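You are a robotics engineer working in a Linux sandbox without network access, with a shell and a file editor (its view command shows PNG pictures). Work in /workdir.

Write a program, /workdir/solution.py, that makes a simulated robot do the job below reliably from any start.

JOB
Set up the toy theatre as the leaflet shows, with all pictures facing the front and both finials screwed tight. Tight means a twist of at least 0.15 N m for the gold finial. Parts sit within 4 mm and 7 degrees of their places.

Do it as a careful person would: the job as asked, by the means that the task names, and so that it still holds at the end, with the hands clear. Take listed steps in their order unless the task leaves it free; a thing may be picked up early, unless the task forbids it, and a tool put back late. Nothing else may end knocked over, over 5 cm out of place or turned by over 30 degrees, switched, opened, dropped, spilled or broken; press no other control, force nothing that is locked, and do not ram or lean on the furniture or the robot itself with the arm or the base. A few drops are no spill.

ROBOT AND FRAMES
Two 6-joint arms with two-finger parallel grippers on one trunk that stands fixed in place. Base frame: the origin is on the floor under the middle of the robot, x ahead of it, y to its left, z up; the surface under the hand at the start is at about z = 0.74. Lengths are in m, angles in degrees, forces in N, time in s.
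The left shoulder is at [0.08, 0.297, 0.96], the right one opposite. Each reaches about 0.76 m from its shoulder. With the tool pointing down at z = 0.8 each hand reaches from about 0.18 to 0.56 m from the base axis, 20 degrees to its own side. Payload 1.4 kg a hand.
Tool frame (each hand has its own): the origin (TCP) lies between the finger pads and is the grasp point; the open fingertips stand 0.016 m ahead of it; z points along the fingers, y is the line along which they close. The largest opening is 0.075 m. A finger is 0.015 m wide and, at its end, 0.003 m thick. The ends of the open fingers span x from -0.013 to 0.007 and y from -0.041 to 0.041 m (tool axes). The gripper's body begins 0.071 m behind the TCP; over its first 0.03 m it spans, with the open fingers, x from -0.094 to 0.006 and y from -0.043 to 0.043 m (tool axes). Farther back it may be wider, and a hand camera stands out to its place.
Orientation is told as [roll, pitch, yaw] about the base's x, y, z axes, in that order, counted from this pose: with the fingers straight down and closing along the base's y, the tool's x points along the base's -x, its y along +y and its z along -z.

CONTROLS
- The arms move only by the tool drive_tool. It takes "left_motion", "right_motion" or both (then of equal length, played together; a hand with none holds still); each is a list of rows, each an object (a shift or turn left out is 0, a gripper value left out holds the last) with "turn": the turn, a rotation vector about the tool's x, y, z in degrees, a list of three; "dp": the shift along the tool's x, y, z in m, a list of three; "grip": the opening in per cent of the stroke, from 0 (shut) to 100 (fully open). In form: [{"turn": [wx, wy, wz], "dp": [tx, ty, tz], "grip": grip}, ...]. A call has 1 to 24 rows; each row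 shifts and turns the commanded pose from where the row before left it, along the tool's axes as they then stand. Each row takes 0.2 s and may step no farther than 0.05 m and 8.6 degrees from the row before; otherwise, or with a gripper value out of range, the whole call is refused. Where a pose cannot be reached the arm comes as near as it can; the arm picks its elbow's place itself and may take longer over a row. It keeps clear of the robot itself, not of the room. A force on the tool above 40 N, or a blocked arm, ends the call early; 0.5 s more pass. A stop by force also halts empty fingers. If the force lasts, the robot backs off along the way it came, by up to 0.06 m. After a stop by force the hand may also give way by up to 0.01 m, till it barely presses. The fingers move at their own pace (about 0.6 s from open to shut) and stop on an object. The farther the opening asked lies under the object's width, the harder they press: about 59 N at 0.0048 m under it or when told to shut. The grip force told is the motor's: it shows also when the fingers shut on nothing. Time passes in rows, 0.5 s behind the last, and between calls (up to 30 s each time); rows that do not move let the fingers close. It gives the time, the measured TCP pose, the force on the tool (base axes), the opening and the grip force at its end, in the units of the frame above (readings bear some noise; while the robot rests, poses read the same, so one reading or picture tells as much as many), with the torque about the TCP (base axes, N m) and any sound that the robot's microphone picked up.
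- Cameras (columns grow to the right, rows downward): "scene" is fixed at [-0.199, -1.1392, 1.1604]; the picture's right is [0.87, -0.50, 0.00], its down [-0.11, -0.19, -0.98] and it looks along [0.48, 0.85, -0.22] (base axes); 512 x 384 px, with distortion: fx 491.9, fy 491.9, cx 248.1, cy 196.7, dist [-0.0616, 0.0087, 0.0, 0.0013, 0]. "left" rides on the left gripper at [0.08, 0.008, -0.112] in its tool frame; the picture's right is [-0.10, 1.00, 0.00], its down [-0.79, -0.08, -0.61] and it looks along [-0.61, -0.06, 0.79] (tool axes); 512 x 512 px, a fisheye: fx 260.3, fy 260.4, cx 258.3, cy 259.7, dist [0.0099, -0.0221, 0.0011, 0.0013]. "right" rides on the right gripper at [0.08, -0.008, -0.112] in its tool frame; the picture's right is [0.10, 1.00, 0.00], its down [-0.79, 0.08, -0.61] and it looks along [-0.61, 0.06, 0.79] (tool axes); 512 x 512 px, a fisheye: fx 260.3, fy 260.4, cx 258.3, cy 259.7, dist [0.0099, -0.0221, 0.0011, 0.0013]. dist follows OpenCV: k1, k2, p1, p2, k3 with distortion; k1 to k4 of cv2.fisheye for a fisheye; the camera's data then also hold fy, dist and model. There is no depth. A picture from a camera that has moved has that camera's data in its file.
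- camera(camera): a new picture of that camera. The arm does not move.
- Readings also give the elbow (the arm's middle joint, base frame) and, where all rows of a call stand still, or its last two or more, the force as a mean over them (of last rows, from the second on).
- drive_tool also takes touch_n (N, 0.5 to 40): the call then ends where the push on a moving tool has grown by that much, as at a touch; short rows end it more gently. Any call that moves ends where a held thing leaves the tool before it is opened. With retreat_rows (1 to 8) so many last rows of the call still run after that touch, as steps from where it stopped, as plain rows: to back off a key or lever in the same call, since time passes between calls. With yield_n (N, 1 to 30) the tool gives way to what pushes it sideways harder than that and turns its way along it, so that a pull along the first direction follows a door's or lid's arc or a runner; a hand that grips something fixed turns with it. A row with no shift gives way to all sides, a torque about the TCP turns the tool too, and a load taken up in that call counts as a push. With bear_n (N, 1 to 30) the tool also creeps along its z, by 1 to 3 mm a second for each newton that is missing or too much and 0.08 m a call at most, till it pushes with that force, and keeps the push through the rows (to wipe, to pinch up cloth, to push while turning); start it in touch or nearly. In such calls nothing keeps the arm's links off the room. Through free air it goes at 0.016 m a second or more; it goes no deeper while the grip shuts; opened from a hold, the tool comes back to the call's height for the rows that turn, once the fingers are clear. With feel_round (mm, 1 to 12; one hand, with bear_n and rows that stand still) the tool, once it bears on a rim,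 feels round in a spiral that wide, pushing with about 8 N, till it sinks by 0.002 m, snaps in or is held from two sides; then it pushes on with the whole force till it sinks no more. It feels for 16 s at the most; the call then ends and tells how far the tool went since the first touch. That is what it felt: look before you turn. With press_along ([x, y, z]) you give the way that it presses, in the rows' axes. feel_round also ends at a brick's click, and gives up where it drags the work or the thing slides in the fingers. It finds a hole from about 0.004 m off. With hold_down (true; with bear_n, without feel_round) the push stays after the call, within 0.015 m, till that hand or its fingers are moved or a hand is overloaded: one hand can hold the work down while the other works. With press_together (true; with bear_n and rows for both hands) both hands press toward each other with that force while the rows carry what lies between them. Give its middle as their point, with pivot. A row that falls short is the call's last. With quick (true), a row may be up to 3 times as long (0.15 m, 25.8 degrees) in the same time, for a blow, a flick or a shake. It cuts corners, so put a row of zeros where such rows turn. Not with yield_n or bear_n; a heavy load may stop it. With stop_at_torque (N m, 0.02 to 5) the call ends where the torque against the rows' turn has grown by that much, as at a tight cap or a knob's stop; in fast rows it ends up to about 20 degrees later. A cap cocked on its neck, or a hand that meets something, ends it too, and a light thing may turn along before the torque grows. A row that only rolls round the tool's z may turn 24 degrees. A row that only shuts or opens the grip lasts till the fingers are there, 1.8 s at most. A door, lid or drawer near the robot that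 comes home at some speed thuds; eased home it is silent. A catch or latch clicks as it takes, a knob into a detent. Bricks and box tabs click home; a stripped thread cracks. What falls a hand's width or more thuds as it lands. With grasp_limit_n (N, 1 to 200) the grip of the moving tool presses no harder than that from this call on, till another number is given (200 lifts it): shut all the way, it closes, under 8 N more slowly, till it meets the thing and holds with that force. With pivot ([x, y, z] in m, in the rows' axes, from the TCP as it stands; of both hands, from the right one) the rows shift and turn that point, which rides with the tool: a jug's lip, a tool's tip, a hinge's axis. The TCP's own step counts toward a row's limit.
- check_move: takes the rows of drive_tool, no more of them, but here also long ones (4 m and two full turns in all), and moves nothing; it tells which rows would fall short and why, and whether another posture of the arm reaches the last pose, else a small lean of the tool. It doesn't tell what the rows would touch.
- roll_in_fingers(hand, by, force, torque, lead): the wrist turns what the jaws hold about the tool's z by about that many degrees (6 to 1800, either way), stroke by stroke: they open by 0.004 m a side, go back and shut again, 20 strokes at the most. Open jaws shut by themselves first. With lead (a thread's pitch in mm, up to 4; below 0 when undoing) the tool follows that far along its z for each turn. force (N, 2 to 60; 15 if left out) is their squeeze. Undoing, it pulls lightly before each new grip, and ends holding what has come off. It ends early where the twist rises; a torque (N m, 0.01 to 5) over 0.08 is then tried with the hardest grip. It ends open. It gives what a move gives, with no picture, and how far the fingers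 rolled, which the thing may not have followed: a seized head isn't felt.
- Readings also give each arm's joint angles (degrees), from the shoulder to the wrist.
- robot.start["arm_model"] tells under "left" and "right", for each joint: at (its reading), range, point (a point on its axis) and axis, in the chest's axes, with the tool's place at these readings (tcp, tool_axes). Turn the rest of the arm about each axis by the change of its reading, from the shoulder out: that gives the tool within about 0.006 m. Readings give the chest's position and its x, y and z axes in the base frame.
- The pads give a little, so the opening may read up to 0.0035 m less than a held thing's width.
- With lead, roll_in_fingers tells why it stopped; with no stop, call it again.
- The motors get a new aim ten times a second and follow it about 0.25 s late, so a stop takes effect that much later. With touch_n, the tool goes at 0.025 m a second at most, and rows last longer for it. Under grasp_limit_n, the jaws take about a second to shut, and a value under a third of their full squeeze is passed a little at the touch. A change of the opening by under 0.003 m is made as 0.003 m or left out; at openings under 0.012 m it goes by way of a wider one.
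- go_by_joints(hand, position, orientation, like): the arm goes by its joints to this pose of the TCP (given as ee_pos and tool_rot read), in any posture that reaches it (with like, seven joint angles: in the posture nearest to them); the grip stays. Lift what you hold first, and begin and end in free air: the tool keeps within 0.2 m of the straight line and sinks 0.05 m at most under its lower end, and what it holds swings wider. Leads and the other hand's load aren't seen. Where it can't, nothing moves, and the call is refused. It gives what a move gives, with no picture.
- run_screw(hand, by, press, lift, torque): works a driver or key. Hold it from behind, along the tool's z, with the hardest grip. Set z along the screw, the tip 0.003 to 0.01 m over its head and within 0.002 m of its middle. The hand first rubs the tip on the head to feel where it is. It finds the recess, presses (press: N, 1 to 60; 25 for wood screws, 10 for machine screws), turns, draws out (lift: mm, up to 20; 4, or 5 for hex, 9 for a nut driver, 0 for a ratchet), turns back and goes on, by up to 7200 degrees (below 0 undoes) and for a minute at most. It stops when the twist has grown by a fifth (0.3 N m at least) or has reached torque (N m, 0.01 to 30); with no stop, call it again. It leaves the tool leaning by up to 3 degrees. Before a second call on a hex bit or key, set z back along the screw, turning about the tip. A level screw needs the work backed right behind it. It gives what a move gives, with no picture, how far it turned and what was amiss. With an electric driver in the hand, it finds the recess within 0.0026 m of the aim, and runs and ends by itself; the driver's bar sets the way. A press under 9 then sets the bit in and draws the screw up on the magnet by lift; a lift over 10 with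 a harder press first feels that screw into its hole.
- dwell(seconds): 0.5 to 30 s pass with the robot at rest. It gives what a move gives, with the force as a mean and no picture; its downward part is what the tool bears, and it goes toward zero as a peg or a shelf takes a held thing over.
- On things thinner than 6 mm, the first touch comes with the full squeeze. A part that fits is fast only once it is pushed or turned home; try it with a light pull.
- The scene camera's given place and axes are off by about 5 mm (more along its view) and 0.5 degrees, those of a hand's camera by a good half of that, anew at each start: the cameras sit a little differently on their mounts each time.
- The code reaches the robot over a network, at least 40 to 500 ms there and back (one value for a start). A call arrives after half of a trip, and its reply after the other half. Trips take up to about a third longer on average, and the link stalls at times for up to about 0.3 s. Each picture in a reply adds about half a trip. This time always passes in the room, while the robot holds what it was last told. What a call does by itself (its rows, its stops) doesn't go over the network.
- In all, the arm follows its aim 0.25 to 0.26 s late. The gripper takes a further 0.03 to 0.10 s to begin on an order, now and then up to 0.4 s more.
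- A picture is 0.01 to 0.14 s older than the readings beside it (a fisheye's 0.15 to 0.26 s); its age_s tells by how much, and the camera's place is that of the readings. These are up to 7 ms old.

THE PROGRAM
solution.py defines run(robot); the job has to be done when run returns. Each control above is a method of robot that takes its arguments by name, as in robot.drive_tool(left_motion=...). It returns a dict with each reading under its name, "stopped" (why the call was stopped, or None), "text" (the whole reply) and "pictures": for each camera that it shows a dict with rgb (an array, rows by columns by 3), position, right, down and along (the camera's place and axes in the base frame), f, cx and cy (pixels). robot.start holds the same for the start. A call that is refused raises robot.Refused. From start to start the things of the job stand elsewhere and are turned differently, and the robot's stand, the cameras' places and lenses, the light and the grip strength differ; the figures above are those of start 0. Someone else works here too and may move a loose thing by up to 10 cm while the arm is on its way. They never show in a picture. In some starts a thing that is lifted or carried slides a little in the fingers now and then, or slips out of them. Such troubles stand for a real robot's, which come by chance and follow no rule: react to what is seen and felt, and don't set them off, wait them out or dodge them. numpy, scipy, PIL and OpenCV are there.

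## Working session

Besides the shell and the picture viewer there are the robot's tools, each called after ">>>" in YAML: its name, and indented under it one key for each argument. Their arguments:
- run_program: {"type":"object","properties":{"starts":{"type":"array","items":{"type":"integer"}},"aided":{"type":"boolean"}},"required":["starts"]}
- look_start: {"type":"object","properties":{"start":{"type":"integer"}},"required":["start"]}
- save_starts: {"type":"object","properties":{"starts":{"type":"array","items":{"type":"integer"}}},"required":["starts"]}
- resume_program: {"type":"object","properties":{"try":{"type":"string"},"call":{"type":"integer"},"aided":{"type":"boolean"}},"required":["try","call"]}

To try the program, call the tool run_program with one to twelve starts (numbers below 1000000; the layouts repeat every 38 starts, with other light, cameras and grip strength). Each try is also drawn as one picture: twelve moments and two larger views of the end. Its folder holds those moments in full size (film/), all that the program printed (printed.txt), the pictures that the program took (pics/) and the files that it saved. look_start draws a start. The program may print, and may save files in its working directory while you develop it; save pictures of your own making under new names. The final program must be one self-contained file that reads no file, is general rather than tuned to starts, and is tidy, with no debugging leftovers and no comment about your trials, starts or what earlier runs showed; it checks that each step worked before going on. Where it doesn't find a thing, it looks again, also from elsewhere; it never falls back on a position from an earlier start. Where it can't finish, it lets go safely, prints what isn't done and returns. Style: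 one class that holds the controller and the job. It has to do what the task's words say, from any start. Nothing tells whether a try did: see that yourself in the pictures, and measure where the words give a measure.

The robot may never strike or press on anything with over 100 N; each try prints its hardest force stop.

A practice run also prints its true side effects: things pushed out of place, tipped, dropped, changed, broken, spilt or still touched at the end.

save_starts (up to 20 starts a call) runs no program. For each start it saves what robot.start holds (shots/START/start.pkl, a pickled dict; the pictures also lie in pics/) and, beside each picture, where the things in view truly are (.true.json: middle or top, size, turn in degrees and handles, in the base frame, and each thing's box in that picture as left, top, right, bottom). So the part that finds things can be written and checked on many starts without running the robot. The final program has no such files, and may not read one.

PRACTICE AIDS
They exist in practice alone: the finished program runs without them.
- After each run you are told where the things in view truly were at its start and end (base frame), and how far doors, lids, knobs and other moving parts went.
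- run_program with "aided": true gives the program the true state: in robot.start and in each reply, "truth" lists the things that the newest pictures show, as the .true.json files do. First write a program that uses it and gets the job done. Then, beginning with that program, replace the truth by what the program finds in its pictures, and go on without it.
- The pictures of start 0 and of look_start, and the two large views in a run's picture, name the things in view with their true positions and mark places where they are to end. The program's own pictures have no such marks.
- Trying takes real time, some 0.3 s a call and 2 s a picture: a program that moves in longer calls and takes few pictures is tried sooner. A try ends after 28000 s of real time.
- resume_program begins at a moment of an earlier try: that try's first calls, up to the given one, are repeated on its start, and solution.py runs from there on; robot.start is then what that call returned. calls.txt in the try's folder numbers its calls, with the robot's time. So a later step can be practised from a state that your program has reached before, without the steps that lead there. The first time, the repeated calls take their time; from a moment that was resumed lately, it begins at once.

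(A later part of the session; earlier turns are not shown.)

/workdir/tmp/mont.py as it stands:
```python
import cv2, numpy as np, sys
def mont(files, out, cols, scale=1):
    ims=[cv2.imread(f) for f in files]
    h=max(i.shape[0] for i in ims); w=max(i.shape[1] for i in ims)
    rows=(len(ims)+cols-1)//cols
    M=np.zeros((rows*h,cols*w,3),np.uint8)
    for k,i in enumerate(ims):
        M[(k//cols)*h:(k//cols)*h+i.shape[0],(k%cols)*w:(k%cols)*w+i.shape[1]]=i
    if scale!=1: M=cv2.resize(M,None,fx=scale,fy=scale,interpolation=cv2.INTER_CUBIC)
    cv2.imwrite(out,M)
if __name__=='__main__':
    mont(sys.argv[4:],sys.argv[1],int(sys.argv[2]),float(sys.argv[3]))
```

View /workdir/tmp/a.png

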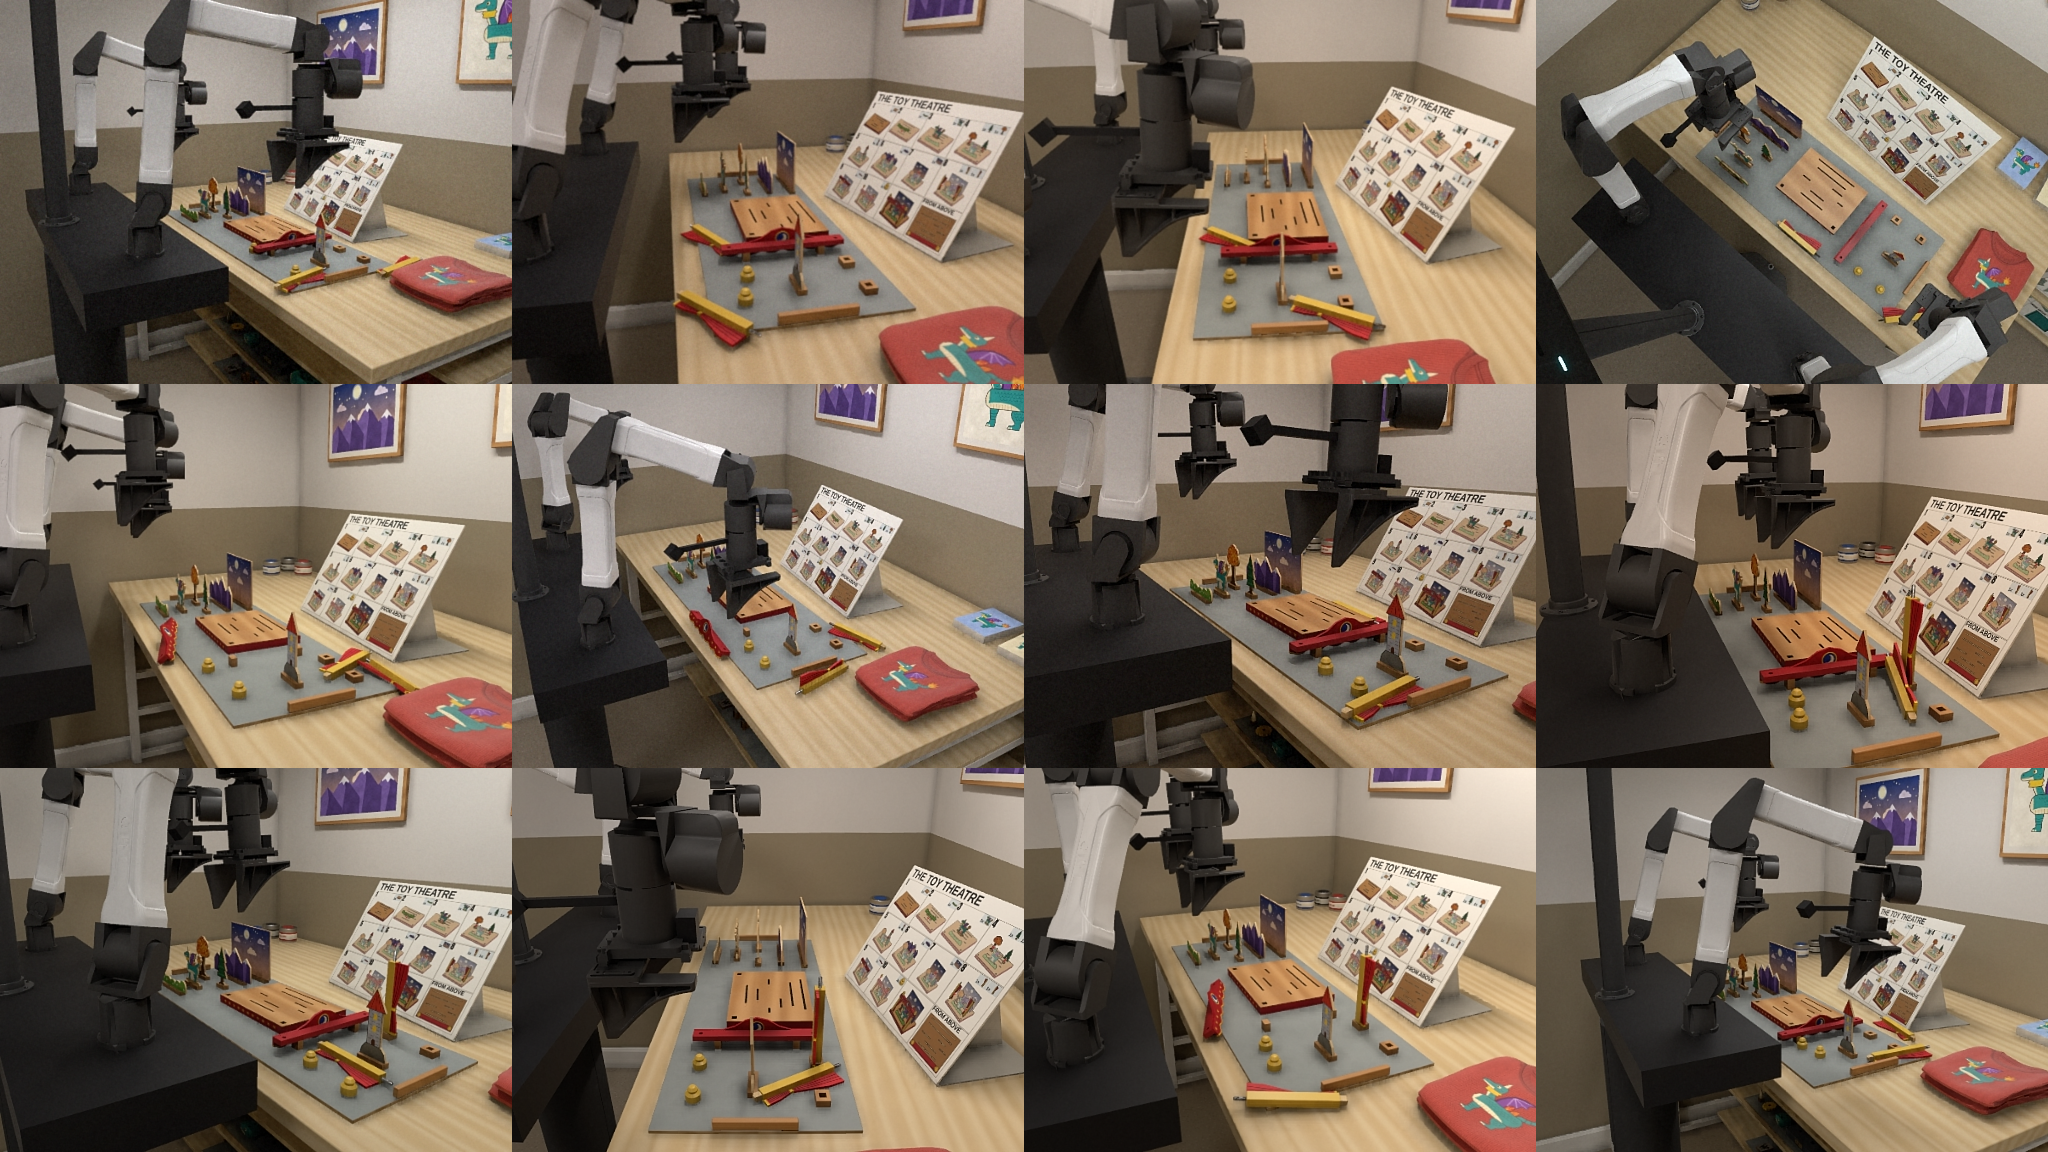

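>>> save_starts:
  starts: [20,21,22,23,24,25,26,27,28,29,30,31,32,33,34,35,36,37]

```text
shots/20: start.pkl, pics/000_scene.true.json, pics/000_right.true.json, pics/000_left.true.json
shots/21: start.pkl, pics/000_scene.true.json, pics/000_right.true.json, pics/000_left.true.json
shots/22: start.pkl, pics/000_scene.true.json, pics/000_right.true.json, pics/000_left.true.json
shots/23: start.pkl, pics/000_scene.true.json, pics/000_right.true.json, pics/000_left.true.json
shots/24: start.pkl, pics/000_scene.true.json, pics/000_right.true.json, pics/000_left.true.json
shots/25: start.pkl, pics/000_scene.true.json, pics/000_right.true.json, pics/000_left.true.json
shots/26: start.pkl, pics/000_scene.true.json, pics/000_right.true.json, pics/000_left.true.json
shots/27: start.pkl, pics/000_scene.true.json, pics/000_right.true.json, pics/000_left.true.json
shots/28: start.pkl, pics/000_scene.true.json, pics/000_right.true.json, pics/000_left.true.json
shots/29: start.pkl, pics/000_scene.true.json, pics/000_right.true.json, pics/000_left.true.json
shots/30: start.pkl, pics/000_scene.true.json, pics/000_right.true.json, pics/000_left.true.json
shots/31: start.pkl, pics/000_scene.true.json, pics/000_right.true.json, pics/000_left.true.json
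shots/32: start.pkl, pics/000_scene.true.json, pics/000_right.true.json, pics/000_left.true.json
shots/33: start.pkl, pics/000_scene.true.json, pics/000_right.true.json, pics/000_left.true.json
shots/34: start.pkl, pics/000_scene.true.json, pics/000_right.true.json, pics/000_left.true.json
shots/35: start.pkl, pics/000_scene.true.json, pics/000_right.true.json, pics/000_left.true.json
shots/36: start.pkl, pics/000_scene.true.json, pics/000_right.true.json, pics/000_left.true.json
shots/37: start.pkl, pics/000_scene.true.json, pics/000_right.true.json, pics/000_left.true.json
```

```bash
cd /workdir; python3 - <<'EOF'
import cv2
im=cv2.imread('shots/7/pics/000_scene.png')[100:320,290:512]
im2=cv2.imread('shots/10/pics/000_scene.png')[70:290,290:512]
import numpy as np
cv2.imwrite('tmp/a.png',cv2.resize(np.hstack([im,im2]),None,fx=4.5,fy=4.5,interpolation=cv2.INTER_CUBIC))
EOF
```

```text
(no output)
```

View /workdir/tmp/a.png

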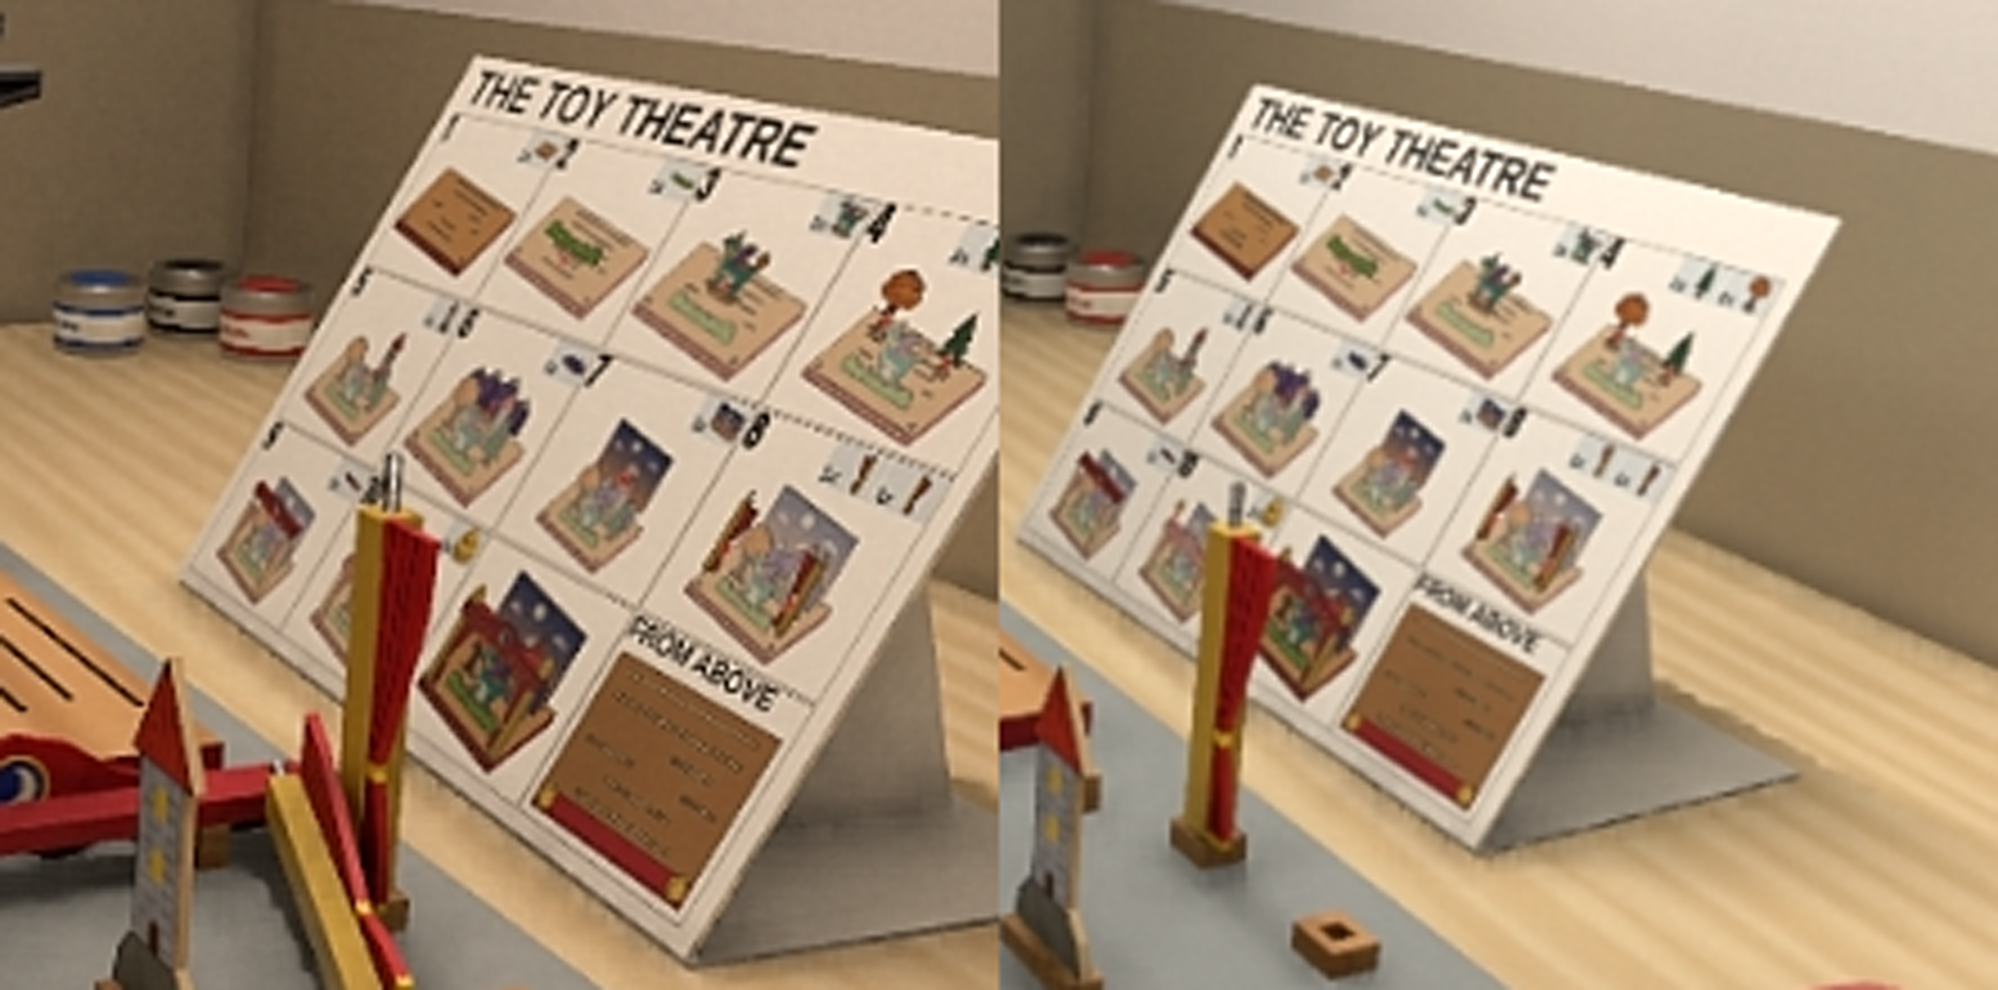

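```bash
cd /workdir; python3 tmp/mont.py tmp/a.png 4 1 shots/{12,13,14,15,16,17,18,19,20,21,22,23}/pics/000_scene.png;  python3 tmp/mont.py tmp/b.png 4 1 shots/{24,25,26,27,28,29,30,31,32,33,34,35,36,37}/pics/000_scene.png
python3 - <<'EOF'
import json,glob,pickle
import numpy as np
for s in range(38):
    T={}
    for c in ['scene','left','right']:
        for t in json.load(open(f'shots/{s}/pics/000_{c}.true.json'))['things']:
            T[(t['name'],tuple(t['centre']))]=t
    ref=[t for t in T.values() if t['name']=='tower cutout']
    st=[t for t in T.values() if t['name']=='theatre stage']
    if st: o=np.array(st[0]['centre'][:2])
    else: o=np.array(ref[0]['centre'][:2])+[0.03,0.285]
    line=f'{s:2d} st{o.round(3).tolist()} '
    for k,t in T.items():
        n=t['name']
        d=((np.array(t['centre'][:2])-o)*1000).round().astype(int).tolist()
        if 'post' in n: line+=f"| {n[0].upper()}{d} z{t['centre'][2]*1000-746:.0f} y{t['yaw']:.0f} t{t['tilt']} "
        elif 'arch' in n: line+=f"| A{d} y{t['yaw']:.0f} t{t['tilt']} " if t['tilt'] else '| A '
        elif 'finial' in n: line+=f"| F{d}" + (f"t{t['tilt']}" if t['tilt'] else '')
        elif 'cutout' in n:
            if t['tilt'] or t['yaw']!=-90: line+=f'!!{n}'
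        elif 'leaflet' in n: line+=f'| leaf{d}'
    print(line)
EOF
```

```text
 0 st[0.52, 0.02] | L[124, -383] z6 y99 t90 | R[-121, -357] z8 y103 t90 | A | F[-121, -131]| F[-120, -315]
 1 st[0.47, 0.02] | L[-161, -86] z8 y-154 t90 | R[-177, -351] z8 y38 t90 | A | F[-105, -247]| F[-120, -315]
 2 st[0.52, 0.02] | L[-128, -106] z8 y-130 t90 | R[46, -356] z8 y61 t90 | A | F[-120, -235]| F[-120, -315]
 3 st[0.47, -0.03] | L[-149, -44] z8 y0 t90 | R[-123, -410] z6 y-134 t87 | A | F[-120, -235]| F[-120, -315]
 4 st[0.52, -0.08] | L[127, -341] z10 y174 t90 | R[95, -260] z8 y-66 t90 | A[-184, 7] y74 t40 | F[-147, -181]| F[-133, -297]
 5 st[0.52, -0.08] | L[133, -313] z6 y-160 t87 | R[-33, -420] z15 y-67 t90 | A[-176, -124] y-92 t21 | F[-120, -235]| F[-120, -315]
 6 st[0.47, -0.13] | L[110, -35] z8 y-2 t90 | R[-99, -358] z8 y100 t90 | A | F[-120, -235]| F[-120, -315]
 7 st[0.37, 0.02] | L[75, -243] z83 y-91 t0 | R[50, -250] z32 y73 t81 | A | F[-103, -229]| F[-118, -282]| leaf[273, -84]
 8 st[0.47, -0.08] | L[75, -243] z83 y-90 t0 | R[-79, -274] z8 y-2 t90 | A | F[-120, -235]| F[-131, -330]
 9 st[0.47, 0.02] | L[74, -243] z83 y-93 t0 | R[50, -291] z8 y120 t90 | A | F[-120, -235]| F[-120, -315]
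10 st[0.47, 0.02] | L[75, -243] z83 y-90 t0 | R[-135, -372] z10 y-110 t87 | A[-169, -57] y72 t35 | F[-120, -235]| F[-128, -294]
11 st[0.42, -0.03] | L[161, -208] z2 y170 t90 | R[65, -359] z8 y85 t90 | A | F[-102, -210]| F[-92, -270]
12 st[0.52, 0.02] | L[75, -243] z83 y-90 t0 | R[-20, -361] z21 y103 t95 | A | F[-120, -235]| F[-120, -315]
13 st[0.52, 0.02] | L[127, -305] z8 y42 t90 | R[-171, -321] z8 y-12 t90 | A | F[-126, -222]| F[-120, -315]
14 st[0.47, -0.03] | L[75, -243] z83 y-90 t0 | R[-166, -283] z8 y57 t90 | A | F[-105, -241]| F[-96, -285]
15 st[0.47, -0.03] !!tower cutout| L[-167, -123] z8 y-61 t90 | R[-4, -372] z24 y-138 t90 | A | F[-120, -235]| F[-106, -313]
16 st[0.52, 0.07] | L[-167, -69] z8 y133 t90 | R[42, -359] z8 y82 t90 | A | F[-84, -217]| F[-102, -292]
17 st[0.47, -0.08] | L[-159, -92] z8 y137 t90 | R[185, -356] z5 y-96 t93 | A | F[-120, -235]| F[-129, -324]
18 st[0.52, 0.07] | L[75, -243] z83 y-90 t0 | R[111, -334] z8 y152 t90 | A | F[-120, -235]| F[-117, -302]
19 st[0.52, -0.08] | L[96, -421] z13 y69 t82 | R[52, -279] z11 y-14 t84 | A | F[-139, -221]| F[-153, -310]
20 st[0.52, -0.08] | L[126, -339] z8 y171 t92 | R[-131, -379] z8 y39 t90 | A | F[-120, -235]| F[-120, -315]
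21 st[0.52, 0.02] | L[132, -394] z2 y111 t90 | R[-91, -364] z8 y164 t90 | A | F[-120, -235]| F[-120, -315]
22 st[0.52, -0.08] | L[75, -243] z83 y-90 t0 | R[-165, -319] z8 y36 t90 | A | F[-120, -235]| F[-120, -315]
23 st[0.37, -0.03] | L[75, -243] z83 y-90 t0 | R[130, -299] z8 y-119 t90 | A | F[-120, -235]| F[-116, -324]| leaf[301, 6]
24 st[0.42, -0.13] | L[75, -243] z83 y-90 t0 | R[-161, -355] z8 y-5 t90 | A | F[-133, -245]| F[-120, -315]
25 st[0.47, -0.03] | L[-168, -161] z9 y-23 t94 | R[-163, -381] z8 y-36 t94 | A | F[-120, -235]| F[-114, -302]
26 st[0.42, -0.08] | L[142, -305] z5 y178 t90 | R[85, -356] z9 y-10 t89 | A | F[-120, -235]| F[-127, -327]
27 st[0.47, -0.03] | L[139, -372] z8 y113 t90 | R[-47, -345] z8 y105 t90 | A | F[-120, -235]| F[-107, -286]
28 st[0.42, 0.02] | L[140, -320] z7 y-140 t87 | R[-110, -368] z8 y137 t90 | A | F[-120, -235]| F[-115, -287]
29 st[0.42, -0.08] | L[141, 34] z5 y-13 t88 | R[64, -306] z12 y-76 t85 | A | F[-102, -213]| F[-120, -315]
30 st[0.47, -0.13] | L[75, -243] z83 y-90 t0 | R[125, -351] z8 y149 t90 | A[-140, -30] y-113 t35 | F[-105, -212]| F[-116, -286]
31 st[0.47, -0.03] | L[129, -353] z8 y125 t94 | R[-160, -318] z8 y7 t90 | A | F[-118, -220]| F[-120, -315]
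32 st[0.37, -0.03] | L[-159, -105] z8 y-1 t90 | R[74, -348] z8 y-90 t90 | A | F[-120, -235]| F[-120, -315]| leaf[293, 40]
33 st[0.42, 0.02] | L[146, -307] z7 y-114 t87 | R[89, -258] z24 y-100 t80 | A | F[-120, -235]| F[-120, -315]
34 st[0.47, 0.02] | L[-160, -56] z8 y-136 t90 | R[-133, -370] z8 y-142 t90 | A[-173, -192] y-84 t21 | F[-120, -171]| F[-112, -275]
35 st[0.47, -0.08] | L[75, -243] z83 y-90 t0 | R[-94, -448] z2 y-103 t90 | A | F[-120, -235]| F[-120, -315]
36 st[0.57, 0.02] | L[75, -243] z83 y-90 t0 | R[-198, -373] z5 y170 t90 | A[-156, 7] y-82 t35 | F[-120, -235]| F[-120, -315]
37 st[0.47, -0.03] | L[-37, -51] z39 y117 t90 | R[116, -259] z13 y131 t95 | A | F[-111, -245]| F[-111, -333]
```

View /workdir/tmp/a.png

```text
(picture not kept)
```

View /workdir/tmp/b.png

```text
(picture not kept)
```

```bash
cd /workdir
cat > solution.py <<'EOF'
import numpy as np, os, sys, time
from scipy.spatial.transform import Rotation as Rot
R0=np.diag([-1.,1,-1])
def rot(rpy): return Rot.from_euler('xyz',rpy,degrees=True).as_matrix()@R0
def run(robot):
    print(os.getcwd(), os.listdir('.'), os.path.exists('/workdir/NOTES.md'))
    s=robot.start
    print([t for t in s.get('truth',[])][:3])
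    t=time.time()
    r=robot.drive_tool(left_motion=[{'dp':[0,0,-0.02]}]*2)
    print(time.time()-t, r.keys(), r['pictures'].keys()); print(r['text'])
    for k in range(3):
        t=time.time()
        r=robot.drive_tool(left_motion=[{'dp':[0,0,0]}])
        print(time.time()-t, r['time'], r['left_ee_pos'], r['left_tool_rot'])
    for k in range(8):
        r=robot.drive_tool(left_motion=[{'dp':[0.001,0,0]}])
        print(r['time'], r['left_ee_pos'], r['left_tool_rot'], r['left_wrist_force'])
    r=robot.drive_tool(left_motion=[{'turn':[0,0,8]}]*10)
    print(r['text'])
    r=robot.drive_tool(left_motion=[{'turn':[0,5,0]}]*4)
    print(r['text'])
    t=time.time()
    r=robot.camera(camera='left')
    print(time.time()-t, r.keys()); print(r['text'])
    r=robot.check_move(left_motion=[{'dp':[0,0,-0.5]}])
    print(r)
    r=robot.go_by_joints(hand='right',position=[0.4,-0.2,0.95],orientation=[0,0,90])
    print(r['text'])
    r=robot.camera(camera='right')
    r=robot.camera(camera='scene')
    print(r['truth'][:2] if 'truth' in r else None)
EOF
```

```text
(no output)
```

>>> run_program:
  starts: [8]
  aided: true

```text
start 8: the program ran to its end; ended at 15 s after 19 calls; force stops 0; side effects: none; picture: runs/004_start8/film.png
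truly, at the start (base frame, m): flower bank cutout middle [0.333, 0.17, 0.765], turned -90.0 degrees; creature cutout middle [0.387, 0.169, 0.796], turned -90.0 degrees; oak tree cutout middle [0.443, 0.22, 0.804], turned -90.0 degrees; pine tree cutout middle [0.443, 0.12, 0.8], turned -90.0 degrees; tower cutout middle [0.44, -0.365, 0.81], turned -90.0 degrees; mountain cutout middle [0.501, 0.17, 0.791], turned -90.0 degrees; night sky cutout middle [0.559, 0.17, 0.815], turned -90.0 degrees; left curtain post middle [0.545, -0.323, 0.829], turned -90.0 degrees; right curtain post middle [0.391, -0.354, 0.754], turned -2.0 degrees; theatre arch middle [0.445, -0.25, 0.774], turned -180.0 degrees; gold finial middle [0.35, -0.315, 0.759], turned -90.0 degrees; gold finial middle [0.339, -0.41, 0.759], turned 102.0 degrees; theatre parts board middle [0.445, -0.08, 0.752], turned -90.0 degrees; theatre stage middle [0.47, -0.08, 0.755], turned -90.0 degrees
truly, at the end (base frame, m): flower bank cutout middle [0.333, 0.17, 0.765], turned -90.0 degrees; creature cutout middle [0.387, 0.169, 0.796], turned -90.0 degrees; oak tree cutout middle [0.443, 0.22, 0.804], turned -90.0 degrees; pine tree cutout middle [0.443, 0.12, 0.8], turned -90.0 degrees; tower cutout middle [0.44, -0.365, 0.81], turned -90.0 degrees; mountain cutout middle [0.501, 0.17, 0.791], turned -90.0 degrees; night sky cutout middle [0.559, 0.17, 0.815], turned -90.0 degrees; left curtain post middle [0.545, -0.323, 0.829], turned -90.0 degrees; right curtain post middle [0.391, -0.354, 0.754], turned -2.0 degrees; theatre arch middle [0.445, -0.25, 0.774], turned -180.0 degrees; gold finial middle [0.35, -0.315, 0.759], turned -90.0 degrees; gold finial middle [0.339, -0.41, 0.759], turned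 102.0 degrees; theatre stage middle [0.47, -0.08, 0.755], turned -90.0 degrees; theatre parts board middle [0.445, -0.08, 0.752], turned -90.0 degrees; theatre leaflet middle [0.77, -0.197, 0.873], turned -100.0 degrees
, 'tilt': 0, 'foot_top_z': [0.746, 0.853]}, {'name': 'tower cutout', 'centre': [0.44, -0.365, 0.81], 'size': [0.054, 0.004, 0.127], 'yaw': -90.0, 'tilt': 0, 'foot_top_z': [0.746, 0.873]}, {'name': 'mountain cutout', 'centre': [0.501, 0.17, 0.791], 'size': [0.18, 0.004, 0.09], 'yaw': -90.0, 'tilt': 0, 'foot_top_z': [0.746, 0.836]}, {'name': 'night sky cutout', 'centre': [0.559, 0.17, 0.815], 'size': [0.184, 0.004, 0.138], 'yaw': -90.0, 'tilt': 0, 'foot_top_z': [0.746, 0.884]}, {'name': 'left curtain post', 'centre': [0.545, -0.323, 0.829], 'size': [0.042, 0.016, 0.165], 'yaw': -90.0, 'tilt': 0, 'foot_top_z': [0.746, 0.911]}, {'name': 'right curtain post', 'centre': [0.391, -0.354, 0.754], 'size': [0.042, 0.016, 0.165], 'yaw': -2.0, 'tilt': 90, 'foot_top_z': [0.746, 0.762]}, {'name': 'theatre arch', 'centre': [0.445, -0.25, 0.774], 'size': [0.228, 0.024, 0.049], 'yaw': -180.0, 'tilt': 0, 'foot_top_z': [0.75, 0.799]}, {'name': 'gold finial', 'centre': [0.35, -0.315, 0.759], 'size': [0.024, 0.024, 0.026], 'yaw': -90.0, 'tilt': 0, 'foot_top_z': [0.746, 0.772]}, {'name': 'gold finial', 'centre': [0.339, -0.41, 0.759], 'size': [0.024, 0.024, 0.026], 'yaw': 102.0, 'tilt': 0, 'foot_top_z': [0.746, 0.772]}, {'name': 'theatre parts board', 'centre': [0.445, -0.08, 0.752], 'size': [0.76, 0.3, 0.024], 'yaw': -90.0, 'tilt': 0, 'foot_top_z': [0.74, 0.764]}, {'name': 'theatre stage', 'centre': [0.47, -0.08, 0.755], 'size': [0.228, 0.168, 0.018], 'yaw': -90.0, 'tilt': 0, 'foot_top_z': [0.746, 0.764]}], 'pictures': {}}
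time: 15.0
left_ee_pos: [0.2935, 0.1393, 1.0267]
left_tool_rot: [0.1, 0.7, -80.2]
left_wrist_force: [-0.9, 0.6, -1.0]
left_ft_torque: [0.01, 0.0, 0.0]
left_width: 0.075
left_grip_force: 0.1
left_joint angles: [40.5, 11.0, 0.0, 82.0, 87.5, 90.5, -39.6]
left_elbow: [0.113, 0.2538, 1.2189]
right_ee_pos: [0.3979, -0.1997, 0.9512]
right_tool_rot: [0.3, 0.1, 89.9]
right_wrist_force: [-3.5, -1.8, -1.3]
right_ft_torque: [0.01, 0.02, -0.06]
right_width: 0.075
right_grip_force: 0.2
right_joint angles: [23.1, 21.6, 0.0, 85.4, 73.3, 90.0, -66.8]
right_elbow: [0.168, -0.2541, 1.206]
chest position: [-0.0, 0.0, 0.96]
chest axes: [[1.0, 0.0, 0.0], [0.0, 1.0, 0.0], [0.0, 0.0, 1.0]]
[{'name': 'flower bank cutout', 'centre': [0.333, 0.17, 0.765], 'size': [0.14, 0.004, 0.037], 'yaw': -90.0, 'tilt': 0, 'foot_top_z': [0.746, 0.783]}, {'name': 'creature cutout', 'centre': [0.387, 0.169, 0.796], 'size': [0.093, 0.004, 0.099], 'yaw': -90.0, 'tilt': 0, 'foot_top_z': [0.746, 0.846]}]
```

```bash
cd /workdir; ls -R runs/004_start8; cat runs/004_start8/calls.txt | cut -c1-200; cut -c1-260 runs/004_start8/printed.txt | grep -v -e '^right_\(wrist\|ft\|width\|grip\|elbow\)' -e '^chest' -e 'left_\(ft\|width\|grip\|elbow\)' | head -70
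```

```text
runs/004_start8:
calls.txt
film
film.png
pics
printed.txt
solution.py

runs/004_start8/film:
00_0s.png
01_0s.png
02_5s.png
03_5s.png
04_5s.png
05_12s.png
06_12s.png
07_15s.png
08_15s.png
09_15s.png
10_15s.png
11_15s.png

runs/004_start8/pics:
000_left.json
000_left.png
000_right.json
000_right.png
000_scene.json
000_scene.png
017_left.json
017_left.png
020_right.json
020_right.png
021_scene.json
021_scene.png
1 1.0 s drive_tool
2 1.8 s drive_tool
3 2.6 s drive_tool
4 3.4 s drive_tool
5 4.2 s drive_tool
6 5.0 s drive_tool
7 5.8 s drive_tool
8 6.6 s drive_tool
9 7.4 s drive_tool
10 8.2 s drive_tool
11 9.1 s drive_tool
12 9.9 s drive_tool
13 12.5 s drive_tool
14 13.4 s drive_tool
15 13.5 s camera
16 13.6 s check_move
17 15.0 s go_by_joints
18 15.1 s camera
19 15.3 s camera
/workdir/runs/004_start8 ['.link', 'solution.py', 'printed.txt', 'pics'] True
[{'name': 'flower bank cutout', 'centre': [0.333, 0.17, 0.765], 'size': [0.14, 0.004, 0.037], 'yaw': -90.0, 'tilt': 0, 'foot_top_z': [0.746, 0.783]}, {'name': 'creature cutout', 'centre': [0.387, 0.169, 0.796], 'size': [0.093, 0.004, 0.099], 'yaw': -90.0, 'til
time: 1.0
left_ee_pos: [0.3021, 0.1389, 1.0279]
left_tool_rot: [-0.5, -0.2, -0.2]
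left_wrist_force: [-0.4, 0.5, -1.0]
left_joint angles: [29.3, 13.1, 0.0, 79.0, 87.6, 89.6, 29.0]
left hand out of reach, approached as far as the arm can: row 2 (row 2: joint 4 at its end (1 is at the shoulder); short by 0.02 m and 0.0 degrees)
right_ee_pos: [0.3014, -0.142, 0.9954]
right_tool_rot: [0.2, 0.0, 0.2]
right_joint angles: [28.9, 11.9, 0.0, 87.9, 80.1, 89.8, 28.7]
left joints allow a turn about the tool's z of: [150.0, -90.0]
0.5807826519012451 1.8 [0.3022, 0.1389, 1.028] [-0.5, -0.2, -0.2]
0.5496437549591064 2.6 [0.3022, 0.1389, 1.028] [-0.5, -0.2, -0.2]
0.47649550437927246 3.4 [0.3022, 0.1389, 1.028] [-0.5, -0.2, -0.2]
4.2 [0.302, 0.1387, 1.0281] [-0.5, -0.2, -0.2] [0.0, 0.4, -0.8]
5.0 [0.302, 0.1386, 1.0281] [-0.5, -0.2, -0.3] [-0.2, 0.1, 0.3]
5.8 [0.3011, 0.1377, 1.0278] [-0.5, -0.2, -0.3] [1.5, 0.3, 0.3]
6.6 [0.2998, 0.1385, 1.0272] [-0.4, 0.1, -0.3] [1.5, -0.9, 1.5]
7.4 [0.2987, 0.1381, 1.0275] [-0.4, 0.1, -0.3] [1.1, 0.7, 1.3]
8.2 [0.2982, 0.1385, 1.0276] [-0.4, 0.1, -0.3] [1.1, -0.7, 1.0]
9.1 [0.2976, 0.1389, 1.0276] [-0.4, 0.1, -0.3] [0.3, 0.0, 0.5]
9.9 [0.2955, 0.1385, 1.0273] [-0.3, 0.3, -0.2] [0.8, 0.7, -1.1]
time: 12.5
left_ee_pos: [0.2947, 0.1388, 1.0274]
left_tool_rot: [-0.1, -0.4, -79.7]
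left_wrist_force: [1.3, -1.0, 1.0]
left_joint angles: [39.9, 10.6, 0.0, 82.0, 87.1, 89.7, -39.8]
right_ee_pos: [0.3014, -0.1419, 0.9954]
right_tool_rot: [0.2, 0.0, 0.2]
right_joint angles: [28.9, 11.9, 0.0, 87.9, 80.1, 89.8, 28.7]
left joints allow a turn about the tool's z of: [80.0, -170.0]
time: 13.4
left_ee_pos: [0.294, 0.1392, 1.0274]
left_tool_rot: [0.2, 0.4, -80.1]
left_wrist_force: [-1.2, 2.2, -1.8]
left_joint angles: [40.5, 10.8, 0.0, 82.0, 87.4, 90.4, -39.7]
left hand out of reach, approached as far as the arm can: row 1 (row 1: joint 4 at its end (1 is at the shoulder); short by 0.001 m and 4.0 degrees)
right_ee_pos: [0.3014, -0.142, 0.9954]
right_tool_rot: [0.2, 0.0, 0.2]
right_joint angles: [28.9, 11.9, 0.0, 87.9, 80.1, 89.8, 28.7]
left joints allow a turn about the tool's z of: [80.0, -170.0]
1.0546553134918213 dict_keys(['stopped', 'text', 'taken', 'truth', 'pictures'])
taken
{'stopped': None, 'text': 'left hand would fall short: row 1 (row 1: joint 4 at its end (1 is at the shoulder); short by 0.499 m and 0.0 degrees; no clear posture reaches the last pose from here)', 'left hand would fall short': 'row 1 (row 1: joint 4 at its en
time: 15.0
left_ee_pos: [0.2935, 0.1393, 1.0267]
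left_tool_rot: [0.1, 0.7, -80.2]
left_wrist_force: [-0.9, 0.6, -1.0]
left_joint angles: [40.5, 11.0, 0.0, 82.0, 87.5, 90.5, -39.6]
right_ee_pos: [0.3979, -0.1997, 0.9512]
right_tool_rot: [0.3, 0.1, 89.9]
right_joint angles: [23.1, 21.6, 0.0, 85.4, 73.3, 90.0, -66.8]
[{'name': 'flower bank cutout', 'centre': [0.333, 0.17, 0.765], 'size': [0.14, 0.004, 0.037], 'yaw': -90.0, 'tilt': 0, 'foot_top_z': [0.746, 0.783]}, {'name': 'creature cutout', 'centre': [0.387, 0.169, 0.796], 'size': [0.093, 0.004, 0.099], 'yaw': -90.0, 'til
```

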